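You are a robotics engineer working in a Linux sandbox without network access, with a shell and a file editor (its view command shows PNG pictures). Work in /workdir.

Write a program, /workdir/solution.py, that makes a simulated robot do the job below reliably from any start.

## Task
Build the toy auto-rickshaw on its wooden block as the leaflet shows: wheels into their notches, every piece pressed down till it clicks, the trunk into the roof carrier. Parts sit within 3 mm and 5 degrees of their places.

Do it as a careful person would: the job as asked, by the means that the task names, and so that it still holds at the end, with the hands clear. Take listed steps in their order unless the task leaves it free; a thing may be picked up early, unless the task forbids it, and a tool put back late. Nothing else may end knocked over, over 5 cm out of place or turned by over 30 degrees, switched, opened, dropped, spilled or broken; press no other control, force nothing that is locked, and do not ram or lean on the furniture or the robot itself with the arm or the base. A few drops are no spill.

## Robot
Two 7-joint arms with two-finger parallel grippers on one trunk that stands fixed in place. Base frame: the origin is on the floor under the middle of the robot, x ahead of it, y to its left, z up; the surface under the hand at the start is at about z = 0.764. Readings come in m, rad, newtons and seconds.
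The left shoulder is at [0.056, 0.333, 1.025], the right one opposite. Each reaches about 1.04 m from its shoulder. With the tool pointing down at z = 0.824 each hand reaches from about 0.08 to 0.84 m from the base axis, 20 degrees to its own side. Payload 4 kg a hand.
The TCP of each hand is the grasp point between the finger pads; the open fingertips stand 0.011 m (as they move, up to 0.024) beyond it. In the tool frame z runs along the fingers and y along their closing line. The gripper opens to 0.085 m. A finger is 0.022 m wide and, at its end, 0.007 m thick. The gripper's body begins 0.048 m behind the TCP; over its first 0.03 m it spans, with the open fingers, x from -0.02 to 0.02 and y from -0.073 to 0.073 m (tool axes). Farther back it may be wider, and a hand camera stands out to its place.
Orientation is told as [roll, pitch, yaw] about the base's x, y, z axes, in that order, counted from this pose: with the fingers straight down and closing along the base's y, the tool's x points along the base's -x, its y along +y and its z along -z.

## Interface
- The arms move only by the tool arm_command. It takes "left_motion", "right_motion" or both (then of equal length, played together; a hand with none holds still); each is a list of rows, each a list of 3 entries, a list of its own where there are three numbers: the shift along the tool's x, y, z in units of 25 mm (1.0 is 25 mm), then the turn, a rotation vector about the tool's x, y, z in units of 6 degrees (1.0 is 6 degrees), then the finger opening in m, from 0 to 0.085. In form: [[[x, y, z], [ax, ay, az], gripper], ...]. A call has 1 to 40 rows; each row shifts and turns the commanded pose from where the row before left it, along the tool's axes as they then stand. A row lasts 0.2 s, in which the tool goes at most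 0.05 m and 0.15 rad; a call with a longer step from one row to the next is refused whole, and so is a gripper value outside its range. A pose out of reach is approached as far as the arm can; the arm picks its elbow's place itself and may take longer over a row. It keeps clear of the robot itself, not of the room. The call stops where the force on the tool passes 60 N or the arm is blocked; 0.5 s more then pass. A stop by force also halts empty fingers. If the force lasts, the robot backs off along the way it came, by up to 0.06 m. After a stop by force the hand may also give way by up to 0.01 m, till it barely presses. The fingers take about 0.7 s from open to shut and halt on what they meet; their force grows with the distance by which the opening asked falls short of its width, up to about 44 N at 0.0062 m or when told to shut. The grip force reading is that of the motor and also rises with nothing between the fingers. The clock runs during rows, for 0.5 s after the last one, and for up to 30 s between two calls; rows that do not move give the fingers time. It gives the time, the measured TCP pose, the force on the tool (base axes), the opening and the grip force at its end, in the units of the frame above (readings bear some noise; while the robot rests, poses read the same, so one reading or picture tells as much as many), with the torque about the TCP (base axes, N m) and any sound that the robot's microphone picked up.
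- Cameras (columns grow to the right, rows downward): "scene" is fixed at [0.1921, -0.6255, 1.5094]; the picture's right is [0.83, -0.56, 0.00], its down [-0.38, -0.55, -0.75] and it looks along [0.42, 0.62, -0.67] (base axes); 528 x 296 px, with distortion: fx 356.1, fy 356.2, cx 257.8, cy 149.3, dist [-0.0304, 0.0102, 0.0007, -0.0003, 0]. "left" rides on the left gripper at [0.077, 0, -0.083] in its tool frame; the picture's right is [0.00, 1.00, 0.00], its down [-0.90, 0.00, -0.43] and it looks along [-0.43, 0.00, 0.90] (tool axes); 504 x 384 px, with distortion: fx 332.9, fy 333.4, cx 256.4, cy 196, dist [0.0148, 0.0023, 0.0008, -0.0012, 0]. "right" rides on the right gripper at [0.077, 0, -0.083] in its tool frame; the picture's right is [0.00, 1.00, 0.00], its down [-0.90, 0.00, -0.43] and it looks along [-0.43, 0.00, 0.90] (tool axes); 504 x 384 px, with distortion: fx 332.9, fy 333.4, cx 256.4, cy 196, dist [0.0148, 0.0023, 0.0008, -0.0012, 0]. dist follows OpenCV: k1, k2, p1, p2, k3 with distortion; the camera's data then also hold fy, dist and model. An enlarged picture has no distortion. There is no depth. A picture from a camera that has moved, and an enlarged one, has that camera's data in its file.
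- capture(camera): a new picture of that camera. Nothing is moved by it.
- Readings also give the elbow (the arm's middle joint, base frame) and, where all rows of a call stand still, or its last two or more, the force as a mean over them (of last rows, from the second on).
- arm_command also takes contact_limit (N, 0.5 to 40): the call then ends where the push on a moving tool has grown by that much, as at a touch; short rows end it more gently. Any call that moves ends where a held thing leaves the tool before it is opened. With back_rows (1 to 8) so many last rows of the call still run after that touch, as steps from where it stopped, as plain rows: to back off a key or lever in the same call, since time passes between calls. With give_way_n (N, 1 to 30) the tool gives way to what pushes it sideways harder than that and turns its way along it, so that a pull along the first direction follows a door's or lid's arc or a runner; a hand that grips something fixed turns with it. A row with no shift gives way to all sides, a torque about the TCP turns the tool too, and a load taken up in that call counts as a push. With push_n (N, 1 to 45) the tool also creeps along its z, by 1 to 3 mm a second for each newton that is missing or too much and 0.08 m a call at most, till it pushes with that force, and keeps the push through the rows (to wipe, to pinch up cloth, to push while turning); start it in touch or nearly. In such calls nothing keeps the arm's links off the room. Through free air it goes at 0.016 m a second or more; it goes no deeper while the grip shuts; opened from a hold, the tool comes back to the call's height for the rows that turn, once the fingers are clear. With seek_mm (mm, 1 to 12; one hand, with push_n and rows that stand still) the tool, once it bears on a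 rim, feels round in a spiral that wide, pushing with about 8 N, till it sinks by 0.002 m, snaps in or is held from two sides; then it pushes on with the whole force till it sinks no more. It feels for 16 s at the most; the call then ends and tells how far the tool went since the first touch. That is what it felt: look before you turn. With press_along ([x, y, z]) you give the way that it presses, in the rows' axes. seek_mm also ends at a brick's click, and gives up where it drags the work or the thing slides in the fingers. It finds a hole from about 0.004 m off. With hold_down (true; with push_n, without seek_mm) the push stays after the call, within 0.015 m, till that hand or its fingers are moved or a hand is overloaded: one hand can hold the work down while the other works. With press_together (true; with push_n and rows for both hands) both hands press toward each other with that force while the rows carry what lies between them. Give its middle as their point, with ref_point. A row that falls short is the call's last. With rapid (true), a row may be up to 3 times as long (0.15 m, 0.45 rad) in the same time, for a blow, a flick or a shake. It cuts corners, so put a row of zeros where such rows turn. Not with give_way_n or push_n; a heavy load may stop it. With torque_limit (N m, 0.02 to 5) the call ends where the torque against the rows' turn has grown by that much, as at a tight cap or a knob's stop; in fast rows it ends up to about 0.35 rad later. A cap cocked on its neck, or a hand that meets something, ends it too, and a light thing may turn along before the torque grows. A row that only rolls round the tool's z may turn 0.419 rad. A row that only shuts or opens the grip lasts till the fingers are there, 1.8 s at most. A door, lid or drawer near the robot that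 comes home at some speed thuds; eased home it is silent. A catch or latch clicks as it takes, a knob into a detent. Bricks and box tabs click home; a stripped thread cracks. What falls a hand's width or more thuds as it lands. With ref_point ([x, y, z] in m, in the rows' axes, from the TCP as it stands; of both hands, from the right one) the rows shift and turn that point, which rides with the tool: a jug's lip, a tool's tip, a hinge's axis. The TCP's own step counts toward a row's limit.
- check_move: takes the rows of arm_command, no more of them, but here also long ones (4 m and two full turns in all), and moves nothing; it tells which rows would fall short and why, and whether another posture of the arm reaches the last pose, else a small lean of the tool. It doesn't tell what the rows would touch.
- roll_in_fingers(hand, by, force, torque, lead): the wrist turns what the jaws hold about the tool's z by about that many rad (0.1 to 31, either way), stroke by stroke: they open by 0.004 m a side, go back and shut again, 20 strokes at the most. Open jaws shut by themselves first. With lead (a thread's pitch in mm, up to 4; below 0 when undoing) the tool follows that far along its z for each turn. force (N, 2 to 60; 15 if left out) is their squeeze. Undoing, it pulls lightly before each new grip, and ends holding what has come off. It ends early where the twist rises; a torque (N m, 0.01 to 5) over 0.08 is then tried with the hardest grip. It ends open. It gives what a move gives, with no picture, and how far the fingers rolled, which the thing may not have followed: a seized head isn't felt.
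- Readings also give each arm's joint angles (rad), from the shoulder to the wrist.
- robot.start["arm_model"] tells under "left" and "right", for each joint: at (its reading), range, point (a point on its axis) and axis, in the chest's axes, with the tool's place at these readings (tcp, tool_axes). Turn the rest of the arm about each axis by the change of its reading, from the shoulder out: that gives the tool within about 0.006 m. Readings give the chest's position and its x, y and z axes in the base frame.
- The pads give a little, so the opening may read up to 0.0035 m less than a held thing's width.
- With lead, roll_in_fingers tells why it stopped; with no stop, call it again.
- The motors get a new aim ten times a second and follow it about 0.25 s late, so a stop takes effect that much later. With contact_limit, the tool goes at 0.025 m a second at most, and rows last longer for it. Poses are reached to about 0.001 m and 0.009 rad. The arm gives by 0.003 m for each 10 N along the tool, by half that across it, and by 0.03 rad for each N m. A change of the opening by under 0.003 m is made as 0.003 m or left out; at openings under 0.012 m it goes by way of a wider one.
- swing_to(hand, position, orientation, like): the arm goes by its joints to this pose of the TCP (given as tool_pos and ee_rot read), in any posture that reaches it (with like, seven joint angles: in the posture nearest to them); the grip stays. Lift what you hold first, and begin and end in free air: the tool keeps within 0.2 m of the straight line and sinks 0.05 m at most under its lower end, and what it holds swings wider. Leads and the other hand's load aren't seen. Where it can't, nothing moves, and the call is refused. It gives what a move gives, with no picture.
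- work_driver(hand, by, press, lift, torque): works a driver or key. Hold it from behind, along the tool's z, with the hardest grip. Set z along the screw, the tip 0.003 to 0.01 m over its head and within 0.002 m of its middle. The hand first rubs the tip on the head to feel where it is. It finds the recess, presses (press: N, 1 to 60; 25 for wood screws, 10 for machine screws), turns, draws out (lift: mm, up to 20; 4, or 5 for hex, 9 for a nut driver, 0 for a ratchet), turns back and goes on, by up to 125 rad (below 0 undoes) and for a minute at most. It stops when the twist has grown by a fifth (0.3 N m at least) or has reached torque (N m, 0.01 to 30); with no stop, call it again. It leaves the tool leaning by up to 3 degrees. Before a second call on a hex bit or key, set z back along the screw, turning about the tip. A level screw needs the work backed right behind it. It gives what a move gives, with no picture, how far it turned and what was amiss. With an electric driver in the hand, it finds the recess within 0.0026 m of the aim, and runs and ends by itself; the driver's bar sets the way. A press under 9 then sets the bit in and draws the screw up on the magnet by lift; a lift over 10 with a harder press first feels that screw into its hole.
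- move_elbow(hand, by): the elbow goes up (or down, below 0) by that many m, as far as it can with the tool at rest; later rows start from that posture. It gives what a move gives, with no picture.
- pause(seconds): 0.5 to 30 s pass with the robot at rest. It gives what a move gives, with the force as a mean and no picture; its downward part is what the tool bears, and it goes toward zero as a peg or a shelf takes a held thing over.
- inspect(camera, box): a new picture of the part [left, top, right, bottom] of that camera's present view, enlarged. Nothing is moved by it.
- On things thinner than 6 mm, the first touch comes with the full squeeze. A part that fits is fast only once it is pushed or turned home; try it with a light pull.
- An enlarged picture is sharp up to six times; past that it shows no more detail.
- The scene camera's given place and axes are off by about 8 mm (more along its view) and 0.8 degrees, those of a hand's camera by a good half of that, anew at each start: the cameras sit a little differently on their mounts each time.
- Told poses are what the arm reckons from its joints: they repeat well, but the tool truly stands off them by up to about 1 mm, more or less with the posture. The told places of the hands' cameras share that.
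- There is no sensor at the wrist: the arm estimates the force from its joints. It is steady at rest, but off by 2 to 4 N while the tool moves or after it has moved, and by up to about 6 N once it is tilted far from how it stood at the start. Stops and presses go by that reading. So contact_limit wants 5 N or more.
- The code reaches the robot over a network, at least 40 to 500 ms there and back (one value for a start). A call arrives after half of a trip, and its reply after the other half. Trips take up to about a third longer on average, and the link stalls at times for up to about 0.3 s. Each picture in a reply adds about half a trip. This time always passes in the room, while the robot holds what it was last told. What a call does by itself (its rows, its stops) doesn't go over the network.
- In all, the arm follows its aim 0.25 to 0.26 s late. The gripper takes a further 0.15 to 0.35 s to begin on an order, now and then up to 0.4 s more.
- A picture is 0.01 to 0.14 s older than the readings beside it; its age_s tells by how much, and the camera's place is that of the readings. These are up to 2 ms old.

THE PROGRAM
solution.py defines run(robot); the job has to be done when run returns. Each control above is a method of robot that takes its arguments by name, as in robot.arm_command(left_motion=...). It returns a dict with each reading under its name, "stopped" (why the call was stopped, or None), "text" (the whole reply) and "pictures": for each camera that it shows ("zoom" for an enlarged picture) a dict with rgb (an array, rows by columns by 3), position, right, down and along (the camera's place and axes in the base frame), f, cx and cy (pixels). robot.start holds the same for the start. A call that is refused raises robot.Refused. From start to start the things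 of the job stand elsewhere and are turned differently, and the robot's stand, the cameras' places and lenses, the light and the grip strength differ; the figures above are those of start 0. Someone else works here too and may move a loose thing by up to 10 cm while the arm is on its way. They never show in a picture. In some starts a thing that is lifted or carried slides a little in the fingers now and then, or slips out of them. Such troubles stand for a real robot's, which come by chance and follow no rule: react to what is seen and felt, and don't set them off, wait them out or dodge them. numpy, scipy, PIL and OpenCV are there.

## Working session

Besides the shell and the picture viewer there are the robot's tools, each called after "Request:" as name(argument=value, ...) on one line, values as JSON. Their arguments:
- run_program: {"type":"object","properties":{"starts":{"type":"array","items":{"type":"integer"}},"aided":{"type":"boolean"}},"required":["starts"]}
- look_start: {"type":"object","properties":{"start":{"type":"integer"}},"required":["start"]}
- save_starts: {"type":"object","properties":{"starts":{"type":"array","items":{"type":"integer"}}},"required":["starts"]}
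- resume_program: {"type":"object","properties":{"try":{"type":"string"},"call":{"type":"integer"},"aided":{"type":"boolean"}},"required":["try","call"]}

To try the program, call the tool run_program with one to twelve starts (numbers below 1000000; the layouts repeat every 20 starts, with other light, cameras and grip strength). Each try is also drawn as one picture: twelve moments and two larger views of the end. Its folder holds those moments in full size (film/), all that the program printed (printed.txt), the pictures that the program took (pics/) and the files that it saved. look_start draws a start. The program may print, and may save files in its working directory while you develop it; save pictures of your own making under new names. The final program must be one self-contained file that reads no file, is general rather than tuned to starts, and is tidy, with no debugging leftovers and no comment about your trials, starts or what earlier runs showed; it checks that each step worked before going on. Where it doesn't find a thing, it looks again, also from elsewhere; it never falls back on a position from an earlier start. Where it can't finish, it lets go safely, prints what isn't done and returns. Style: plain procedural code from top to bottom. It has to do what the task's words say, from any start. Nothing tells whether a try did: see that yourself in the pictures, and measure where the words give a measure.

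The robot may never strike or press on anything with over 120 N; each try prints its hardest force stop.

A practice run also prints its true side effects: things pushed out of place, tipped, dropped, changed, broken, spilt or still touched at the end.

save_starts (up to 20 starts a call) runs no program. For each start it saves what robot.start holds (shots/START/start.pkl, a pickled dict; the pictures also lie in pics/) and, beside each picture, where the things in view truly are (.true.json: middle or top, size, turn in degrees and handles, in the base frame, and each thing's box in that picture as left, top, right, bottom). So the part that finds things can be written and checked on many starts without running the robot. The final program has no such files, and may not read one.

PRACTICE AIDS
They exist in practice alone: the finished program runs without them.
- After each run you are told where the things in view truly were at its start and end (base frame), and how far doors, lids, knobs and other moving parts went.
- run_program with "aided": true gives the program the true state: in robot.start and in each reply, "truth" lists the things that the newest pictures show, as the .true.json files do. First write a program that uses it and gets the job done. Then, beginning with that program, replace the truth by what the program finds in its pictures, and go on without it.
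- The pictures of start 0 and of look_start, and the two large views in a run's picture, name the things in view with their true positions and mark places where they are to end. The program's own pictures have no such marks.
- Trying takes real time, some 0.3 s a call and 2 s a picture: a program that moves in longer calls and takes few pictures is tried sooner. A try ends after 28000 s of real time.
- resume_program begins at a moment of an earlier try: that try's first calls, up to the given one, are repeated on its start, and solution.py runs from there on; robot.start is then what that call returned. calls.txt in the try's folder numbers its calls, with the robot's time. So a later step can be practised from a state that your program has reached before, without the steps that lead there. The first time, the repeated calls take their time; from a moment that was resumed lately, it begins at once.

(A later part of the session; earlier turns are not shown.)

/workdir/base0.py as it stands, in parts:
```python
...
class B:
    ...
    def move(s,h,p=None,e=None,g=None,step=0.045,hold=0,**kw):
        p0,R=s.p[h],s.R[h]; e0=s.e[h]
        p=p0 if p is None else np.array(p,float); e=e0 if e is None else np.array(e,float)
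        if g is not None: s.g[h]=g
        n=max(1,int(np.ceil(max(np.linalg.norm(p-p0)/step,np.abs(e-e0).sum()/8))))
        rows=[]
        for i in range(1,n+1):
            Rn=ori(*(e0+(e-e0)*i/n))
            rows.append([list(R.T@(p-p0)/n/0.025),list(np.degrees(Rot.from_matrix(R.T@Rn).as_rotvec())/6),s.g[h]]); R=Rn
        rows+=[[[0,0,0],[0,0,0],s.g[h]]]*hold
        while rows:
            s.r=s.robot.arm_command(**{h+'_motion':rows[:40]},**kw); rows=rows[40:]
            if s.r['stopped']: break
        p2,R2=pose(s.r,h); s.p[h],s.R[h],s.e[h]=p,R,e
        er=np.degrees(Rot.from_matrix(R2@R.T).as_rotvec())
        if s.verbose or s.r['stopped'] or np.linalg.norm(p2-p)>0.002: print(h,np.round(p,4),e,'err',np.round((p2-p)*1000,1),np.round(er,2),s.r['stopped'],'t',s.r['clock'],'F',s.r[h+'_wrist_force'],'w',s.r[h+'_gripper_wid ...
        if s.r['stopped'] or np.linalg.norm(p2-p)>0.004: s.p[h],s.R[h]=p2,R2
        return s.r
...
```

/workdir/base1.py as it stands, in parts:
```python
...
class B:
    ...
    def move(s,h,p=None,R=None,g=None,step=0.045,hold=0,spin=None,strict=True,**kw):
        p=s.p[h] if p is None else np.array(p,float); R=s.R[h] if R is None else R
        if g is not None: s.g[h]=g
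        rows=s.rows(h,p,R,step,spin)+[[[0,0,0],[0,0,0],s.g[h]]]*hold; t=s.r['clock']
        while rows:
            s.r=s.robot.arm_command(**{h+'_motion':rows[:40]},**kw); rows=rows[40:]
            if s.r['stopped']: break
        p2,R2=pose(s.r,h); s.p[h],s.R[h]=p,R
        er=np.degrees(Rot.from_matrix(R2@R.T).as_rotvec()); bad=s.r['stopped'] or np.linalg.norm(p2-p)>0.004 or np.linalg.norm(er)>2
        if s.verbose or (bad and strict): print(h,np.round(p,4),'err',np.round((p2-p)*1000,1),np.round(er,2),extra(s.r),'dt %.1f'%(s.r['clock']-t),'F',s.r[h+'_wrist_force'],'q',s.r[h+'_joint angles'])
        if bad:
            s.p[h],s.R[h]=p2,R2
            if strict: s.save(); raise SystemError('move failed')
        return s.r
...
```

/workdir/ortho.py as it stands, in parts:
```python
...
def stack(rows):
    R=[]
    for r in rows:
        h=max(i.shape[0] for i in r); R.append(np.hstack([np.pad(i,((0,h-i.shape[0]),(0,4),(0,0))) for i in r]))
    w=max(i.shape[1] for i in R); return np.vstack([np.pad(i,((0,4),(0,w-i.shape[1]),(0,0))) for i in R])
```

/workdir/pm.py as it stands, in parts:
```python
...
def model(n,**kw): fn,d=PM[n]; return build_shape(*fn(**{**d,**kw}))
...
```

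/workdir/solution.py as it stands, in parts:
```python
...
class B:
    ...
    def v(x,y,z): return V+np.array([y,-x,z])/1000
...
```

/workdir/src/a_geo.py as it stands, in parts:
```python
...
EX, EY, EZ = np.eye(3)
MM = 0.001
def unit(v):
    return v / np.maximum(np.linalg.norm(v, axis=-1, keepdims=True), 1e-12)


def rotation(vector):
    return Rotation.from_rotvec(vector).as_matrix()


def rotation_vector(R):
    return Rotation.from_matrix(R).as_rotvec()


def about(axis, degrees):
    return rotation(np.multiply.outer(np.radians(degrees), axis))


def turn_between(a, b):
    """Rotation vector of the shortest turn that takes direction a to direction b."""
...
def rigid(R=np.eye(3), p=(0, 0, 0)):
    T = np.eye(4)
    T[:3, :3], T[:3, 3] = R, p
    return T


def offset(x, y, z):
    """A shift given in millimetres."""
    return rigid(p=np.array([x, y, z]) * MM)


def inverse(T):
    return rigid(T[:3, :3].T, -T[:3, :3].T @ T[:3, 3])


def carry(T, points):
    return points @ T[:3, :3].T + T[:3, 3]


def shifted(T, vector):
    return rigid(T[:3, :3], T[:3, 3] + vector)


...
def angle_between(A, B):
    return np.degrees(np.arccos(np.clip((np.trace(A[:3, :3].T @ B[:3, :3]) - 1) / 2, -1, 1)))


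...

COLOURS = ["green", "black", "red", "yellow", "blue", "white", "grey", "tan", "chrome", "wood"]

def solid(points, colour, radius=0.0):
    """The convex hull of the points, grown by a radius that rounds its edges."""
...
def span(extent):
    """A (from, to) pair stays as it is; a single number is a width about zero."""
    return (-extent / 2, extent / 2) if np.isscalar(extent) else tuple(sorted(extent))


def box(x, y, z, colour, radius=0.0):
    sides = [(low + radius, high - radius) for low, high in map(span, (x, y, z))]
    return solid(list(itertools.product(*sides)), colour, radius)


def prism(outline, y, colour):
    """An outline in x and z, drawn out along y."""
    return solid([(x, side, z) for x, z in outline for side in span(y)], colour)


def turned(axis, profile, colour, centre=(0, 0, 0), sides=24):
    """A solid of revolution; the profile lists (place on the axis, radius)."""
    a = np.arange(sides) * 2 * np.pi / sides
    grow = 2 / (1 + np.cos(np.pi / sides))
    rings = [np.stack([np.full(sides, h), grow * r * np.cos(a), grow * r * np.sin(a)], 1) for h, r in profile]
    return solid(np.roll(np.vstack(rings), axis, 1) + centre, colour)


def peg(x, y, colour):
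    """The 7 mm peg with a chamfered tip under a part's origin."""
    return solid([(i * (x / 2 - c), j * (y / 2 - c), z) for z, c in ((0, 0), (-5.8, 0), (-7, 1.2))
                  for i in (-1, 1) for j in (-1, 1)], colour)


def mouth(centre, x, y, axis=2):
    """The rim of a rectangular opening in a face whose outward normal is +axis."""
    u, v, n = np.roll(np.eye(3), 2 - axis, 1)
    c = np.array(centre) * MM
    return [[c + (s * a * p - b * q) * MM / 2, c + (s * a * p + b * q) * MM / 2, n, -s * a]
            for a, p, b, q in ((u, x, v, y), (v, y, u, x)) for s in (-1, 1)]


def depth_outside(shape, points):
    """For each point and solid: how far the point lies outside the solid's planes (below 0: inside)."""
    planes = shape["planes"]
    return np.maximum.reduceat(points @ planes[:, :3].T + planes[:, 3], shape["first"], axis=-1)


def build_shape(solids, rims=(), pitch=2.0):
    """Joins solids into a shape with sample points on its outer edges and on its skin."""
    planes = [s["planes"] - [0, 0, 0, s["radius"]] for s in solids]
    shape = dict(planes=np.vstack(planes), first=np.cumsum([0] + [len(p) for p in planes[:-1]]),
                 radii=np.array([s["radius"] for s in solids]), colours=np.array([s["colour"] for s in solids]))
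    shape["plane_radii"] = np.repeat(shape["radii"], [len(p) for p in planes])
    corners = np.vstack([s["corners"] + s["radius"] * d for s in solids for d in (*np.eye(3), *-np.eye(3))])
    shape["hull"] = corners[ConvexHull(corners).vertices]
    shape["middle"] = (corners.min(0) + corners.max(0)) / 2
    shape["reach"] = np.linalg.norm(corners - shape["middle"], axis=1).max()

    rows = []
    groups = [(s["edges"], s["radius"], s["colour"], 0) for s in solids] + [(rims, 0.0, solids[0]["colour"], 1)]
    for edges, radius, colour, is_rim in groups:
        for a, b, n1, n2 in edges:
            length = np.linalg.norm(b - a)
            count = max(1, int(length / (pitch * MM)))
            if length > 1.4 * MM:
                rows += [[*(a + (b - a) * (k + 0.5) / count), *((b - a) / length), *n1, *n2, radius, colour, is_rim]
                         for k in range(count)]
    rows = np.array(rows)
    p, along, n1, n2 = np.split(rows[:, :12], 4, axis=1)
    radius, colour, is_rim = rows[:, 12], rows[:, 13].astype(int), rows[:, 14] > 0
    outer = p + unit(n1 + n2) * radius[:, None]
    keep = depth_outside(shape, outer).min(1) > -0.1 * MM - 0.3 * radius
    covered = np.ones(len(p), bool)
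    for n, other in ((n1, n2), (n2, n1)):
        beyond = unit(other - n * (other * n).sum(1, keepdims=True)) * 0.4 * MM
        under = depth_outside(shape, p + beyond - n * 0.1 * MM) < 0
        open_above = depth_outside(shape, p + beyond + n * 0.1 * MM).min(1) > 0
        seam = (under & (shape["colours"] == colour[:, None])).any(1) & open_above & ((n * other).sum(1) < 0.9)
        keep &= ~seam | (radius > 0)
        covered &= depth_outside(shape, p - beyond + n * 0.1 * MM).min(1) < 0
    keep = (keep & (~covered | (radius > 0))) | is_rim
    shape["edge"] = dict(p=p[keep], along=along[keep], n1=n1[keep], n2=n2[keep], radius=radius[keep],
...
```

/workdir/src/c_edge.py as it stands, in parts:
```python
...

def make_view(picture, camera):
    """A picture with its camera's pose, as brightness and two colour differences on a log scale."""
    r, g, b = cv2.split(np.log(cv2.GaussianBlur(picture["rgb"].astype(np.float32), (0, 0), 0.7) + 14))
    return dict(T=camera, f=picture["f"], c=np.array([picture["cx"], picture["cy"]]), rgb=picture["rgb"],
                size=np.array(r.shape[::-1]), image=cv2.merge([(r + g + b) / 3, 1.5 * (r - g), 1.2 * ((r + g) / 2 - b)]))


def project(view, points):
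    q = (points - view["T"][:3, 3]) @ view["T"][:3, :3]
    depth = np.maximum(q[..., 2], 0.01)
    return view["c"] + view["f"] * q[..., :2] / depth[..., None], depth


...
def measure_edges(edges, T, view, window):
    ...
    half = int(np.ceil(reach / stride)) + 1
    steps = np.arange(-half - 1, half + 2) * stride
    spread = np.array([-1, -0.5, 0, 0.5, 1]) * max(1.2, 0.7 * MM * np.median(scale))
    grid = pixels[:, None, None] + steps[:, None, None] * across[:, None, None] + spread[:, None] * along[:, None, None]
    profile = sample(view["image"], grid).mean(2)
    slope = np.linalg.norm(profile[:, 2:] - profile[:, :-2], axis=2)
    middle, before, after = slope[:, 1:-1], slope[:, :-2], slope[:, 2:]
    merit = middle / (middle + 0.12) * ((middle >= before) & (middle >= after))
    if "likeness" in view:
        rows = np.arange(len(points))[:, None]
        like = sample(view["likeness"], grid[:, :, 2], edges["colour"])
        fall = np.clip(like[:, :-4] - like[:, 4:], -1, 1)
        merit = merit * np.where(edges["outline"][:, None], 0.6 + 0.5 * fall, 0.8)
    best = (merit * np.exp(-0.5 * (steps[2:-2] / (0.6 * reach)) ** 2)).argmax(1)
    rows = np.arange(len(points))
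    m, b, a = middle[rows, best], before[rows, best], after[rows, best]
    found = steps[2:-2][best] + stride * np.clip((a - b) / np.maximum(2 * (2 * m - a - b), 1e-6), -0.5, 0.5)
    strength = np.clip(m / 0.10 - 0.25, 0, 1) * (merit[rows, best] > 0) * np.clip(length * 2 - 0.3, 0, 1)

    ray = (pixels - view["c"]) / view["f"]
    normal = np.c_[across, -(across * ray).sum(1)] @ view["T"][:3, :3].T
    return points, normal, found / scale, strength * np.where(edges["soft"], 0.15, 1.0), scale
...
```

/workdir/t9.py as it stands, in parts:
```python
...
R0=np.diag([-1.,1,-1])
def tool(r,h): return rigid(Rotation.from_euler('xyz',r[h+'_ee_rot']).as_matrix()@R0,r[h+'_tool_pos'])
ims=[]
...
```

View /workdir/pics/m.png

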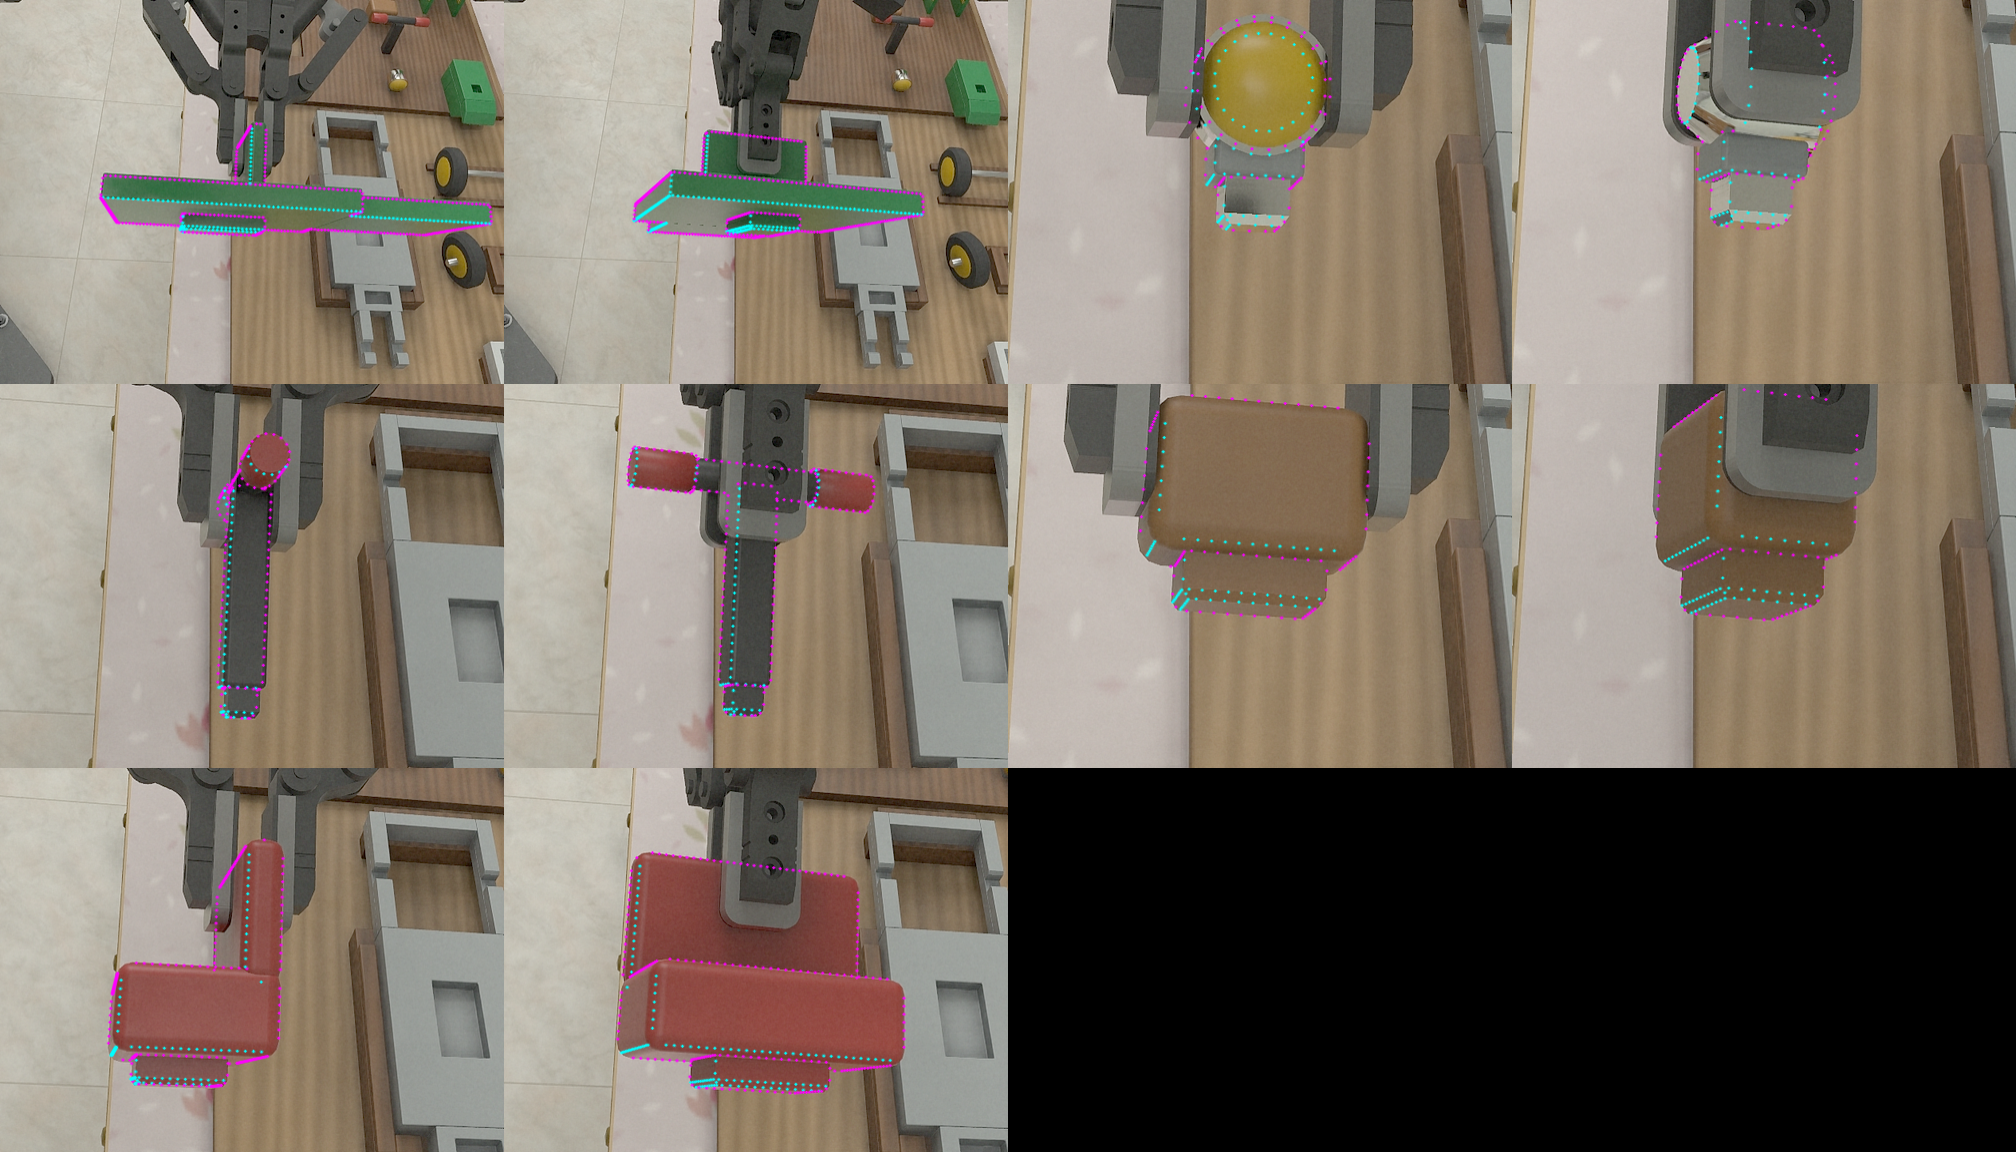

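```bash
cd /workdir && cat > src/0_head.py <<'EOF'
"""Builds the toy auto-rickshaw on its wooden block, piece by piece in the leaflet's order.

Every piece is known by a small model of convex solids. The hand cameras find the pieces by fitting these models to
their pictures; a planner chooses hand and grasp, if need be with a stop on the board for a new grip; each piece is
pushed home till it clicks and is then checked by sight.
"""

import functools
import itertools

import cv2
import numpy as np
from scipy.spatial import ConvexHull
from scipy.spatial.transform import Rotation

EOF
python - <<'EOF'
s=open('/workdir/src/a_geo.py').read()
s=s.replace('((0, 0), (-5.8, 0), (-7, 1.2))','((0, 0), (-6.1, 0), (-7.3, 1.2))').replace('"""The 7 mm peg with','"""The peg with')
s=s.replace('''    shape["middle"] = (corners.min(0) + corners.max(0)) / 2
''','''    shape["bounds"] = np.array([corners.min(0), corners.max(0)])
    shape["middle"] = shape["bounds"].mean(0)
''')
s=s.replace('''    keep = depth_outside(shape, outer).min(1) > -0.1 * MM - 0.3 * radius
''','''    keep = depth_outside(shape, outer).min(1) > -0.1 * MM - 0.3 * radius
    shape["probes"] = np.vstack([corners, outer[keep & ~is_rim]])
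''')
s=s.replace("corners = np.vstack([s[\"corners\"] + s[\"radius\"] * d for s in solids for d in (*np.eye(3), *-np.eye(3))])","corners = np.unique(np.vstack([s[\"corners\"] + s[\"radius\"] * d for s in solids for d in (EX, EY, EZ, -EX, -EY, -EZ)]),\n                        axis=0)")
s+='''

def clearance(shape, T, others, limit):
    """The least gap between the shape and the other (shape, pose) things, looked at up to the limit only."""
    gap = limit
    middle = carry(T, shape["middle"])
    for other, U in others:
        local = (middle - U[:3, 3]) @ U[:3, :3]
        if np.linalg.norm(local - np.clip(local, *other["bounds"])) > shape["reach"] + limit:
            continue
        between = inverse(U) @ T
        for body, points in ((other, carry(between, shape["probes"])),
                             (shape, carry(inverse(between), other["probes"]))):
            near = ((points > body["bounds"][0] - limit) & (points < body["bounds"][1] + limit)).all(1)
            if near.any():
                gap = min(gap, depth_outside(body, points[near]).min())
    return gap
'''
open('/workdir/src/a_geo.py','w').write(s)
EOF
cat > src/b_models.py <<'EOF'
# ---------------------------------------------------------------- the kit
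# Vehicle axes: x forward, z up, origin in the mouth of the frame's main socket. A piece's origin is its peg's root.

def pair(make):
    return [make(-1), make(1)]


def frame_model():
    solids = [box((-50, 55), 72, (-16, 0), "grey"), box((-125.3, -117.3), 54, (-16, 0), "grey"),
              box((55, 77), 40, (-16, 0), "grey")]
    for back, notch, front, inner, outer in ((-125.3, -85.3, -50, 27, 36), (77, 105.2, 118.2, 9, 18)):
        for y in ((inner, outer), (-inner, -outer)):
            solids.append(box((back, front), y, (-16, -8), "grey"))
            solids += [prism([(end, -8), (end, 0), (notch + s * 5.2, 0), (notch + s * 3.8, -2), (notch + s * 3.8, -8)],
                             y, "grey") for end, s in ((back, -1), (front, 1))]
    return solids, mouth((0, 0, 0), 40.8, 24.8) + mouth((66, 0, 0), 10.8, 22.8)


def tyre(y):
    return [turned(1, [(y - 7.5, 22), (y - 4.5, 24.9), (y + 4.5, 24.9), (y + 7.5, 22)], "black", sides=28),
            turned(1, [(y - 7.8, 15), (y + 7.8, 15)], "yellow", sides=20)]


def axle_model():
    return tyre(-45.5) + tyre(45.5) + [turned(1, [(-45, 3.5), (45, 3.5)], "chrome", sides=12)], []


def wheel_model():
    return tyre(0) + [turned(1, [(-17, 3.5), (17, 3.5)], "chrome", sides=12)], []


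def floor_model():
    sockets = [(-115, 0, 10.6, 40.6), (-76, 0, 24.6, 30.6), (7, 0, 16.6, 22.6), (30, 0, 8.6, 8.6),
               (46.5, 0, 9.6, 40.6), (-8, 48, 60.6, 4.6), (-8, -48, 60.6, 4.6)]
    return ([box((-55, 55), 110, (0, 9), "green"), box((-125, -55), 74, (0, 9), "green"),
             box((-17, -9), 55.6, (6, 43.2), "green", 1.9), peg(40, 24, "green")],
            [rim for x, y, length, width in sockets for rim in mouth((x, y, 9), length, width)])


def mudguard_model():
    cheek = [(8, 0), (43.4, 0), (57.6, 19.7), (57.6, 21), (46, 25), (8, 25)]
    return ([box((-11, 46), 35.7, (25, 35), "green"), box((-11, 8), 35.7, (0, 25), "green"), peg(10, 22, "green"),
             prism([(46, 35), (59, 30.5), (66.4, 19.6), (64.2, 17.8), (46, 25)], 35.7, "green"),
             *pair(lambda s: prism(cheek, (s * 17.85, s * 13.85), "green"))], mouth((30, 0, 35), 10.6, 10.6))


def headlamp_model():
    return [turned(0, [(-11.1, 5.9), (-4.1, 10.8), (8.2, 10.8)], "chrome", (0, 0, 13.9)),
            turned(0, [(8.2, 10), (10.6, 7.6), (12, 2)], "yellow", (0, 0, 13.9)),
            box(14, 14, (0, 6), "grey", 0.6), peg(10, 10, "chrome")], []


def driver_seat_model():
    return [box(24, 33.8, (0, 24), "tan", 4), peg(16, 22, "tan")], []


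def passenger_seat_model():
    return [box((-22.8, 18.8), 67.4, (0, 21.7), "red", 3.6), box((-22.8, -12.2), 67.4, (17, 55.7), "red", 3.6),
            peg(24, 30, "red")], []


def handlebar_model():
    return [box(10.2, 10.8, (0, 51), "black", 0.6), turned(1, [(-17, 4.1), (17, 4.1)], "black", (0, 0, 53), 16),
            peg(8, 8, "black"), *pair(lambda s: turned(1, [(s * 17, 5.1), (s * 33, 5.1)], "red", (0, 0, 53), 16))], []


def shell_model():
    return ([box(20, 109.8, (51, 89.2), "black"), box(20, 109.8, (17, 51), "green"), box(20, 73, (0, 17), "green"),
             peg(10, 40, "green"), box((-10.6, -9), 60.5, (60, 80), "white"), box((-10.6, -9), 106, (42, 47), "yellow"),
             *pair(lambda s: box((-11, -9), (s * 36, s * 50), (24, 32), "red")),
             *pair(lambda s: box((10, 56.4), (s * 50.4, s * 54.7), (17, 51), "green")),
             *pair(lambda s: prism([(10, 51), (42.4, 51), (27, 88.8), (10, 88.8)], (s * 50.4, s * 54.7), "black"))],
            mouth((0, 0, 89.2), 10.6, 36.8))


def cowl_model():
    return ([box(17, 83.9, (40, 49), "green"), box(17, 83.9, (0, 42.5), "green", 2.2), peg(9, 40, "green"),
             box((7, 8.9), 80, (32.5, 38), "yellow"),
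             *pair(lambda s: box((7, 9), (s * 28, s * 38), (20, 28), "yellow"))], mouth((0, 0, 49), 4.6, 48.6))


def windscreen_model():
    return [box(6, 82, (0, 5.8), "black"), box(6, 82, (35, 39.8), "black"), peg(4, 48, "black"),
            *pair(lambda s: box(6, (s * 35, s * 41), (5.8, 35), "black"))], []


def door_model():
    return [box(85.7, 5, (0, 80.8), "green"), peg(60, 4, "green"), box(85, 5.8, (21.8, 26.8), "yellow")], []


def canopy_model():
    visor = [(152, 11.6), (166.6, 8.9), (175.3, 0.4), (173.9, -2.3), (152, 4.6)]
    return [box((-13.6, 153), 114, (0, 11.6), "black", 0.4), prism(visor, 109.6, "black"), peg(10, 36, "black"),
            box((106, 115.6), 43.7, (8, 32.5), "yellow", 2.6)], mouth((48.4, 0, 11.6), 24.6, 20.6)


def carrier_model():
    return [box(68, 54, (0, 3.8), "white"), peg(24, 20, "white"),
            *pair(lambda s: box((s * 28, s * 34), 54, (3.8, 13.3), "white")),
            *pair(lambda s: box(56, (s * 20, s * 27), (3.8, 13.3), "white"))], []


def trunk_model():
    return [box(54, 37.6, (0.3, 25.7), "blue", 1.6),
            *pair(lambda s: box((s * 13.7, s * 16.3), 38.4, (0, 26), "yellow", 1))], []


BOARD_TOP, TRAY_TOP, TABLE_TOP = -33, -25, -41


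def board_model():
    fittings = [((-410, -155), (-109.5, 196.5), TRAY_TOP), ((160, 400), (-109.5, 196.5), TRAY_TOP),
                ((105, 160), (97, 153), TRAY_TOP), ((-88, -81.5), (88, 201), -28), ((-49, -42.5), (88, 201), -28),
                ((2.5, 9.5), (124.5, 168), -28), ((41, 48), (124.5, 168), -28), ((7.5, 43), (127.5, 136.5), -20.7),
                ((7.5, 43), (154, 165), -20.7), ((-57.7, 62.2), 87.5, -17), ((-125.4, -114.5), 69, -17),
                ((-135.6, -125.5), 59, -11), *pair(lambda s: ((-50, 62.2), (s * 36.3, s * 43.8), -11)),
                *pair(lambda s: ((56, 62.2), (s * 21, s * 36.3), -11))]
    return [box((-424, 415), (-119, 210), (TABLE_TOP, BOARD_TOP), "wood"),
            *[box(x, y, (BOARD_TOP, top), "walnut") for x, y, top in fittings]], []


HALF_TURN = [np.eye(4), rigid(about(EZ, 180))]
ROLLING = [rigid(about(EZ, flip) @ about(EY, spin)) for flip in (0, 180) for spin in range(0, 360, 15)]


def piece(model, place, pocket, pinches, twins=(np.eye(4),), clicks=True):
    """place and pocket: where the origin goes and where the board keeps it. twins: turns that leave it the same.

    A pinch is (closing axis, x range, y range, z range): a box whose two faces across that axis the pads may hold."""
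    return dict(model=model, place=offset(*place), pocket=offset(*pocket), pinches=pinches, twins=twins, clicks=clicks)


DOOR_PINCHES = [(1, 85, 5, (0, 81)), (2, (32, 43), 5, (0, 81)), (2, (-43, -32), 5, (0, 81))]
KIT = {
    "rear axle": piece(axle_model, (-85.3, 0, -4.5), (-65.3, 145, -8),
                       [(0, 7, 60, 2), (1, 34, (38, 53), 34), (0, 50, (41, 50), 2)], ROLLING, False),
    "front wheel": piece(wheel_model, (105.2, 0, -4.5), (25, 145, -8),
                         [(1, 20, 15.4, (6, 21)), (0, 50, 9, 2)], ROLLING, False),
    "floor": piece(floor_model, (0, 0, 0), (-240, -50, TRAY_TOP),
                   [(0, (-17, -9), 52, (9, 41)), (1, (-16, -10), 55.6, (9, 41)), (1, (-125, -55), 74, (0, 9)),
                    (1, 40, 24, (-6, 0)), (2, 110, 110, (0, 9))]),
    "mudguard": piece(mudguard_model, (66, 0, 0), (-193, 145, TRAY_TOP),
                      [(1, (-11, 46), 35.7, (0, 35)), (2, (8, 43), 35.7, (0, 35)), (2, 8, 20, (-7.3, 35))]),
    "headlamp": piece(headlamp_model, (96, 0, 35), (-185, 65, TRAY_TOP),
                      [(1, (-4, 8), 21.6, (13, 15)), (0, (-11.1, 12), 6, (11, 17)), (1, 13, 14, (0, 4))]),
    "driver seat": piece(driver_seat_model, (7, 0, 9), (-295, 65, TRAY_TOP),
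                         [(0, 24, 26, (4, 20)), (1, 16, 33.8, (4, 20)), (2, 14, 20, (-7.3, 24))], HALF_TURN),
    "passenger seat": piece(passenger_seat_model, (-76, 0, 9), (-375, 65, TRAY_TOP),
                            [(0, (-22.8, -12.2), 60, (23, 52)), (1, (-19, 15), 67.4, (4, 18)),
                             (1, (-19, -16), 67.4, (18, 52)), (0, (-22.8, 18.8), 60, (4, 18)),
                             *pair(lambda s: (2, (-10, 15), (s * 16, s * 30), (0, 21.7)))]),
    "handlebar": piece(handlebar_model, (30, 0, 9), (-240, 65, TRAY_TOP),
                       [(0, 10.2, 10, (0, 54)), (1, 9, 10.8, (0, 47)), (1, 7, 66, (50, 56))], HALF_TURN),
    "rear shell": piece(shell_model, (-115, 0, 9), (341, 125, TRAY_TOP),
                        [(0, (-10.3, 10), 100, (17, 89)), (0, 20, 73, (0, 17)), (1, 20, 73, (0, 17)),
                         *pair(lambda s: (1, (12, 56), (s * 50.4, s * 54.7), (17, 51))),
                         *pair(lambda s: (2, (12, 26), (s * 50.4, s * 54.7), (17, 88.8)))]),
    "cowl": piece(cowl_model, (46.5, 0, 9), (280, 125, TRAY_TOP),
                  [(0, (-8.5, 8.7), 82, (2, 49)), (2, 8, 38, (-7.3, 49)),
                   *pair(lambda s: (2, 14, (s * 22, s * 41), (0, 49)))]),
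    "windscreen": piece(windscreen_model, (46.5, 0, 58), (230, 125, TRAY_TOP),
                        [(0, 6, 82, (35, 39.8)), (2, 3, 46, (-7.3, 39.8)),
                         *pair(lambda s: (0, 6, (s * 35, s * 41), (0, 39.8)))], HALF_TURN),
    "right door": piece(door_model, (-8, -48, 9), (-355, 130, TRAY_TOP), DOOR_PINCHES, HALF_TURN),
    "left door": piece(door_model, (-8, 48, 9), (-355, 170, TRAY_TOP), DOOR_PINCHES, HALF_TURN),
    "canopy": piece(canopy_model, (-115, 0, 98.2), (196.5, -50, TRAY_TOP),
                    [(0, (106, 115.6), 38, (12, 30)), (1, (108, 113.6), 43.7, (12, 30)), (0, 10, 36, (-6, 0)),
                     (2, (-13, 152), 114, (0, 11.6))]),
    "roof carrier": piece(carrier_model, (-66.6, 0, 109.8), (130, 125, TRAY_TOP),
                          [(1, 68, 54, (0, 13.3)), (0, 68, 54, (0, 13.3))], HALF_TURN),
    "trunk": piece(trunk_model, (-66.6, 0, 113.6), (375, 45, TRAY_TOP),
                   [(1, 50, 37.8, (2, 24)), (0, 54, 34, (2, 24)), (2, 50, 34, (0, 26))], HALF_TURN, False),
}


@functools.cache
def shape_of(model, pitch=2.0):
    return build_shape(*model(), pitch=pitch)


# ---------------------------------------------------------------- the gripper (tool axes)

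PAD_WIDTH, PAD_LENGTH, WIDEST = 22, 37.5, 85


def fingertip(opening):
    """How far the fingertips stand beyond the TCP; they swing forward as they shut (mm)."""
    return np.sqrt(57.5 ** 2 - (opening / 2 - 5.7) ** 2) - 33


@functools.cache
def finger_shape(opening):
    y, tip = opening / 2, fingertip(opening)

    def link(outline, width, s):
        return solid([(x, s * out, z) for out, z in outline for x in span(width)], "black")

    solids = []
    for s in (-1, 1):
        solids += [box(PAD_WIDTH, (s * y, s * (y + 7)), (tip - PAD_LENGTH, tip), "black"),
                   box(15, (s * (y + 7), s * (y + 13.5)), (tip - PAD_LENGTH, tip - 6), "black"),
                   link([(y, tip - 37.5), (y + 14, tip - 35), (y + 31, tip - 38), (y + 33, tip - 56), (y - 3, tip - 56)],
                        28, s),
                   link([(y - 3, tip - 54), (y + 33, tip - 54), (67, -62), (69, -93), (6, -93), (6, -70)], 39, s)]
    return build_shape(solids, pitch=3.0)


def wrist_model():
    palm = [(x, s * y, z) for x in (-17, 17) for s in (-1, 1) for y, z in ((20, -45), (42, -76), (42, -95))]
    return [solid(palm, "black"), turned(2, [(-78, 22), (-95, 39), (-150, 39)], "black", sides=8),
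            turned(2, [(-150, 48), (-350, 48)], "black", sides=8), box((-54, -30), 54, (-122, -82), "black"),
            prism([(30, -125), (30, -100), (58, -84), (80, -74), (98, -104), (76, -118)], 34, "black")], []


def hand_shapes(opening):
    return finger_shape(round(opening)), shape_of(wrist_model, 8.0)
EOF
sed -i 's/"chrome", "wood"\]/"chrome", "wood", "walnut"]/' src/a_geo.py
cat > src/d_arm.py <<'EOF'
# ---------------------------------------------------------------- the arms

HANDS = ("left", "right")
SIDE = {"left": 1, "right": -1}
JOINT_SIGNS = {"left": np.array([-1, 1, 1, 1, 1, 1, 1]), "right": np.array([1, 1, -1, 1, -1, 1, -1])}
JOINT_LIMITS = np.array([3.054, 2.199, 3.054, 2.53, 3.054, 2.042, 3.054])
UPPER_ARM, FOREARM, WRIST_TO_TCP = 0.4208, 0.3143, 0.3095
POINTING_DOWN = np.diag([-1.0, 1.0, -1.0])


def shoulder(hand):
    return np.array([0.06, 0.33 * SIDE[hand], 1.025])


def hinge(axis, angle):
    """Rotation matrices about the y (1) or z (2) axis."""
    R = np.zeros(np.shape(angle) + (3, 3))
    i, j = (axis + 1) % 3, (axis + 2) % 3
    R[..., axis, axis] = 1
    R[..., i, i] = R[..., j, j] = np.cos(angle)
    R[..., j, i] = np.sin(angle)
    R[..., i, j] = -R[..., j, i]
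    return R


def tool_at(hand, joints):
    a = joints * JOINT_SIGNS[hand]
    upper = hinge(2, a[0]) @ hinge(1, a[1])
    fore = upper @ hinge(2, a[2]) @ hinge(1, a[3])
    R = fore @ hinge(2, a[4]) @ hinge(1, a[5]) @ hinge(2, a[6] + np.pi)
    return rigid(R, shoulder(hand) + UPPER_ARM * upper[:, 2] + FOREARM * fore[:, 2] + WRIST_TO_TCP * R[:, 2])


def postures(hand, tools):
    """For each tool pose the easiest elbow-up joint angles and their strain, which is infinite out of reach."""
    tools = np.reshape(tools, (-1, 4, 4))
    wrist = tools[:, :3, 3] - WRIST_TO_TCP * tools[:, :3, 2] - shoulder(hand)
    distance = np.linalg.norm(wrist, axis=1)
    slack = UPPER_ARM + FOREARM - distance
    axis = unit(wrist)
    along = np.minimum((UPPER_ARM ** 2 - FOREARM ** 2 + distance ** 2) / (2 * distance), UPPER_ARM - 1e-4)
    up = unit(EZ - axis * axis[:, 2:])
    swivel = np.radians(np.arange(-45, 46, 15))
    out = np.cos(swivel)[:, None] * up[:, None] + np.sin(swivel)[:, None] * np.cross(axis, up)[:, None]
    elbow = (along[:, None] * axis)[:, None] + np.sqrt(UPPER_ARM ** 2 - along ** 2)[:, None, None] * out

    def angles_of(v):
        return np.arctan2(v[..., 1], v[..., 0]), np.arctan2(np.hypot(v[..., 0], v[..., 1]), v[..., 2])

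    a1, a2 = angles_of(elbow)
    R = hinge(2, a1) @ hinge(1, a2)
    a3, a4 = angles_of(np.einsum("nsji,nsj->nsi", R, wrist[:, None] - elbow))
    rest = (R @ hinge(2, a3) @ hinge(1, a4)).swapaxes(2, 3) @ tools[:, None, :3, :3]
    a5, a6 = angles_of(rest[..., 2])
    joints = np.stack([a1, a2, a3, a4, a5, a6, np.arctan2(-rest[..., 2, 1], rest[..., 2, 0])], -1) * JOINT_SIGNS[hand]
    margin = np.minimum((JOINT_LIMITS - np.abs(joints)).min(2), a6)
    strain = np.where(margin > 0.15, 1.5 * swivel ** 2 + 10 * np.maximum(0, 0.5 - margin) ** 2, np.inf)
    strain += np.where(slack > 0.008, (np.maximum(0, 0.04 - slack) / 0.03) ** 2, np.inf)[:, None]
    best = strain.argmin(1)
    return joints[np.arange(len(tools)), best], strain.min(1)


def take_reading(job, reply):
    for hand in HANDS:
        arm = job[hand]
        R = Rotation.from_euler("xyz", reply[hand + "_ee_rot"]).as_matrix() @ POINTING_DOWN
        arm["reading"] = arm["tool"] = rigid(R, reply[hand + "_tool_pos"])
        arm["joints"] = np.array(reply[hand + "_joint angles"])
        arm["force"] = np.array(reply[hand + "_wrist_force"])
        arm["width"] = reply[hand + "_gripper_width"] / MM
    job["clicks"] += "heard: snap" in reply.get("text", "")
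    return reply


def rows_along(poses, opening, stride):
    """arm_command rows from the first pose through the others, in steps no longer than the stride."""
    rows = []
    for A, B in zip(poses, poses[1:]):
        step = inverse(A) @ B
        shift, turn = step[:3, 3], rotation_vector(step[:3, :3])
        count = max(1, int(np.ceil(max(np.linalg.norm(shift) / stride, np.linalg.norm(turn) / 0.145))))
        for k in range(count):
            rows.append([(rotation(turn * k / count).T @ shift / count / 0.025).tolist(),
                         (np.degrees(turn) / count / 6).tolist(), opening * MM])
    return rows


def move(job, hand, poses, stride=0.045, rest=0, **options):
    """Takes the tool from where it is through the poses; gives None or why it stopped."""
    arm = job[hand]
    rows = rows_along([arm["tool"], *poses], arm["opening"], stride)
    rows += [[[0, 0, 0], [0, 0, 0], arm["opening"] * MM]] * rest
    for first in range(0, len(rows), 40):
        reply = take_reading(job, job["robot"].arm_command(**{hand + "_motion": rows[first:first + 40]}, **options))
        if reply["stopped"]:
            return reply["stopped"]
    return None


def set_opening(job, hand, opening):
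    job[hand]["opening"] = opening
    return move(job, hand, [], rest=1)


def hand_clearance(tool, opening, things, limit, load=None):
    """The least gap between the things and a hand, with the (shape, pose in the tool) that it carries."""
    gap = min(clearance(shape, tool, things, limit) for shape in hand_shapes(opening))
    return gap if load is None else min(gap, clearance(load[0], tool @ load[1], things, limit))


def joint_path(hand, start, joints, goal):
    """Tool poses, a row apart, on the way that the joints take from a posture to that of the goal."""
    end = postures(hand, goal)[0][0]
    fine = [tool_at(hand, joints + (end - joints) * s) for s in np.linspace(0, 1, 41)]
    first, last = inverse(fine[0]) @ start, inverse(fine[-1]) @ goal
    steps = [max(np.linalg.norm(B[:3, 3] - A[:3, 3]) / 0.043, np.radians(angle_between(A, B)) / 0.135)
             for A, B in zip(fine, fine[1:])]
    progress = np.r_[0, np.cumsum(steps)]
    path = []
    for s in np.interp(np.linspace(0, progress[-1], int(progress[-1]) + 2)[1:], progress, np.linspace(0, 1, 41)):
        turn = (1 - s) * rotation_vector(first[:3, :3]) + s * rotation_vector(last[:3, :3])
        blend = rigid(rotation(turn), (1 - s) * first[:3, 3] + s * last[:3, 3])
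        path.append(tool_at(hand, joints + (end - joints) * s) @ blend)
    return path[:-1] + [goal]


def raised(hand, tool, height):
    """The tool lifted to the height and drawn in toward the shoulder as far as reach demands."""
    inward = unit((shoulder(hand) - tool[:3, 3]) * [1, 1, 0])
    options = [shifted(tool, EZ * max(0, height - tool[2, 3]) + inward * d) for d in np.arange(0, 0.21, 0.02)]
    usable = np.flatnonzero(postures(hand, options)[1] < np.inf)
    return options[usable[0]] if len(usable) else tool


def between(A, B, stride):
    """Poses from A (left out) to B on a straight line."""
    count = max(1, int(np.ceil(np.linalg.norm(B[:3, 3] - A[:3, 3]) / stride)))
    turn = rotation_vector(B[:3, :3] @ A[:3, :3].T)
    return [rigid(rotation(turn * s) @ A[:3, :3], A[:3, 3] + s * (B[:3, 3] - A[:3, 3]))
            for s in np.arange(1, count + 1) / count]


def find_path(job, hand, goal):
    """The lowest way to the goal that keeps hand and load well clear of everything, or None."""
    arm, things = job[hand], obstacles(job)
    load = (job["shapes"][arm["holds"]], arm["grip"]) if arm["holds"] else None
    start = arm["tool"]

    def gap_at(tool, limit):
        return hand_clearance(tool, arm["opening"], things, limit, load)

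    least = min(gap_at(start, 0.01), gap_at(goal, 0.01)) - MM
    for height in np.r_[0, job["table"] + np.arange(0.12, 0.45, 0.04)]:
        top, over = raised(hand, start, height), raised(hand, goal, height)
        rise = [top] if np.linalg.norm(top - start) > 1e-9 else []
        sink = [goal] if np.linalg.norm(over - goal) > 1e-9 else []
        joints = arm["joints"] + np.subtract(*postures(hand, [top, start])[0])
        sweep = joint_path(hand, top, joints, over)
        away = [min(np.linalg.norm(T[:3, 3] - end[:3, 3]) for end in (start, goal)) for T in sweep]
        if (all(gap_at(T, 0.03) > min(0.025, least + 0.3 * d) for T, d in zip(sweep, away))
                and all(gap_at(T, 0.01) > min(least, 0.006)
                        for T in between(start, top, 0.015) + between(over, goal, 0.015))):
            return rise + sweep + sink
    return None


def travel(job, hand, goal, rest=1):
    """Takes the hand through free air to the goal; tells whether it got there."""
    other = HANDS[1 - HANDS.index(hand)]
    if not job[other]["parked"]:
        park(job, other)
    job[hand]["parked"] = False
    for _ in range(3):
        path = find_path(job, hand, goal)
        if path is None:
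            return False
        stopped = move(job, hand, path, rest=rest)
        tool = job[hand]["tool"]
        if np.linalg.norm(tool[:3, 3] - goal[:3, 3]) < 0.005 and angle_between(tool, goal) < 2:
            return True
        if stopped and job[hand]["holds"] and not still_held(job, hand):
            return False
    return False


def park(job, hand):
    """Puts the hand up at its own side, out of the way of the other."""
    options = [rigid(about(EZ, yaw) @ POINTING_DOWN, (0.36, 0.44 * SIDE[hand], job["table"] + 0.33))
               for yaw in range(0, 360, 30)]
    joints, strain = postures(hand, options)
    path = find_path(job, hand, options[np.argmin(strain + 0.1 * np.abs(joints[:, 6] - 0.6 * job[hand]["joints"][6]))])
    job[hand]["parked"] = path is not None and move(job, hand, path) is None
EOF
cat > src/e_cam.py <<'EOF'
# ---------------------------------------------------------------- the hand cameras

CAMERA_PLACE = np.array([0.077, 0, -0.083])


def camera_pose(picture):
    axes = Rotation.from_matrix(np.array([picture["right"], picture["down"], picture["along"]]).T)
    return rigid(axes.as_matrix(), picture["position"])


def steady_tool(arm, told):
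    """The tool's pose as the camera's told pose gives it, which is steadier than the reading."""
    return shifted(told, -arm["told_offset"]) @ inverse(arm["told_mount"])


def place_view(arm, view):
    tool = steady_tool(arm, view["told"])
    view["T"] = tool @ arm["mount"]
    view["blockers"] = [(dict(finger_shape(round(view["width"])), shrink=-1.0 * MM), tool)]


def take_picture(job, hand, points=None, margin=0.01):
    """A picture of the camera's whole view, or enlarged to show the points with a margin round them."""
    arm = job[hand]
    lens = arm["lens"]
    corners = np.array([[0, 0], lens["size"]])
    if points is not None:
        pixels, depth = project(dict(lens, T=arm["tool"] @ arm["mount"]), points)
        low, high = np.clip([pixels.min(0), pixels.max(0)], *corners)
        share = ((high - low + 2 * margin * lens["f"] / depth.mean()) / lens["size"]).max()
        half = lens["size"] * np.clip(share, 1 / 6, 1) / 2
        middle = np.clip((low + high) / 2, half, lens["size"] - half)
        corners = np.array([middle - half, middle + half])
    return enlarge(job, hand, corners)


def enlarge(job, hand, corners):
    arm = job[hand]
    picture = job["robot"].inspect(camera=hand, box=np.round(corners).astype(int).ravel().tolist())["pictures"]["zoom"]
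    told = camera_pose(picture)
    arm["pairs"].append((arm["reading"], told))
    view = dict(make_view(picture), hand=hand, told=told, width=np.clip(arm["width"], 0, WIDEST))
    arm["tool"] = steady_tool(arm, told)
    place_view(arm, view)
    return view


def match_told_poses(arm):
    """Finds how the camera's told pose follows from the tool's reading: by its mount and a fixed shift."""
    pairs = arm["pairs"]
    turn = Rotation.from_matrix([(inverse(tool) @ told)[:3, :3] for tool, told in pairs]).mean().as_matrix()
    arm["told_mount"] = rigid(turn, CAMERA_PLACE)
    arm["told_offset"] = np.mean([told[:3, 3] - carry(tool, CAMERA_PLACE) for tool, told in pairs], 0)


def viewpoints(job, hand, target, sight, distance):
    """Reachable tool poses that look at the target along the line of sight, with their postures and strains."""
    mount = job[hand]["mount"]
    sight = unit(np.array(sight, float))
    aim = rotation(turn_between(mount[:3, :3] @ unit(np.array([0, -0.17, 1])), sight))
    tools = np.array([rigid(R, target - sight * distance - R @ mount[:3, 3])
                      for R in about(sight, np.arange(0, 360, 20)) @ aim])
    joints, strain = postures(hand, tools)
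    strain += np.where(tools[:, 2, 2] < -0.55, 1 + tools[:, 2, 2], np.inf)
    return tools[strain < np.inf], joints[strain < np.inf], strain[strain < np.inf]


def go_to_viewpoint(job, hand, target, sight, distance):
    tools, joints, strain = viewpoints(job, hand, target, sight, distance)
    effort = strain + 0.25 * np.abs(joints[:, 6] - job[hand]["joints"][6])
    things = obstacles(job)
    for tool in tools[np.argsort(effort)][:6]:
        if hand_clearance(tool, job[hand]["opening"], things, 0.02) >= 0.02 and travel(job, hand, tool, rest=2):
            return True
    return False
EOF
python - <<'EOF'
s=open('/workdir/src/c_edge.py').read()
a=s.index('    if "likeness" in view:'); b=s.index('    best = (merit')
s=s[:a]+s[b:]
s=s.replace('def make_view(picture, camera):','def make_view(picture, camera=None):')
open('/workdir/src/c_edge.py','w').write(s)
EOF
grep -n '"right"\|arm_model' -c shots/0/pics/*.json | head -3; python -c "
import pickle; st=pickle.load(open('/workdir/shots/0/start.pkl','rb')); print(list(st)); print(st.get('text','')[:200]); import json,glob
f=sorted(glob.glob('/workdir/shots/0/pics/*scene*.true.json'))[0]; d=json.load(open(f)); print(type(d), (d if isinstance(d,list) else list(d.values())[0])[:2] )"
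```

```text
shots/0/pics/000_left.json:1
shots/0/pics/000_left.true.json:0
shots/0/pics/000_right.json:1
['stopped', 'text', 'clock', 'left_tool_pos', 'left_ee_rot', 'left_wrist_force', 'left_moment', 'left_gripper_width', 'left_grip_force', 'left_joint angles', 'left_elbow', 'right_tool_pos', 'right_ee_rot', 'right_wrist_force', 'right_moment', 'right_gripper_width', 'right_grip_force', 'right_joint angles', 'right_elbow', 'chest position', 'chest axes', 'pictures', 'arm_model']
clock: 0.0
left_tool_pos: [0.4357, 0.3251, 1.1029]
left_ee_rot: [0.0, -0.002, 0.0]
left_wrist_force: [0.0, 0.0, 0.0]
left_moment: [0.0, 0.0, 0.0]
left_gripper_width: 0.0851
left_grip_force: 0.0
left_jTraceback (most recent call last):
  File "<string>", line 3, in <module>
    f=sorted(glob.glob('/workdir/shots/0/pics/*scene*.true.json'))[0]; d=json.load(open(f)); print(type(d), (d if isinstance(d,list) else list(d.values())[0])[:2] )
                                                                                                            ~~~~~~~~~~~~~~~~~~~~~~~~~~~~~~~~~~~~~~~~~~~~~~~~~~^^^^
TypeError: 'float' object is not subscriptable
```

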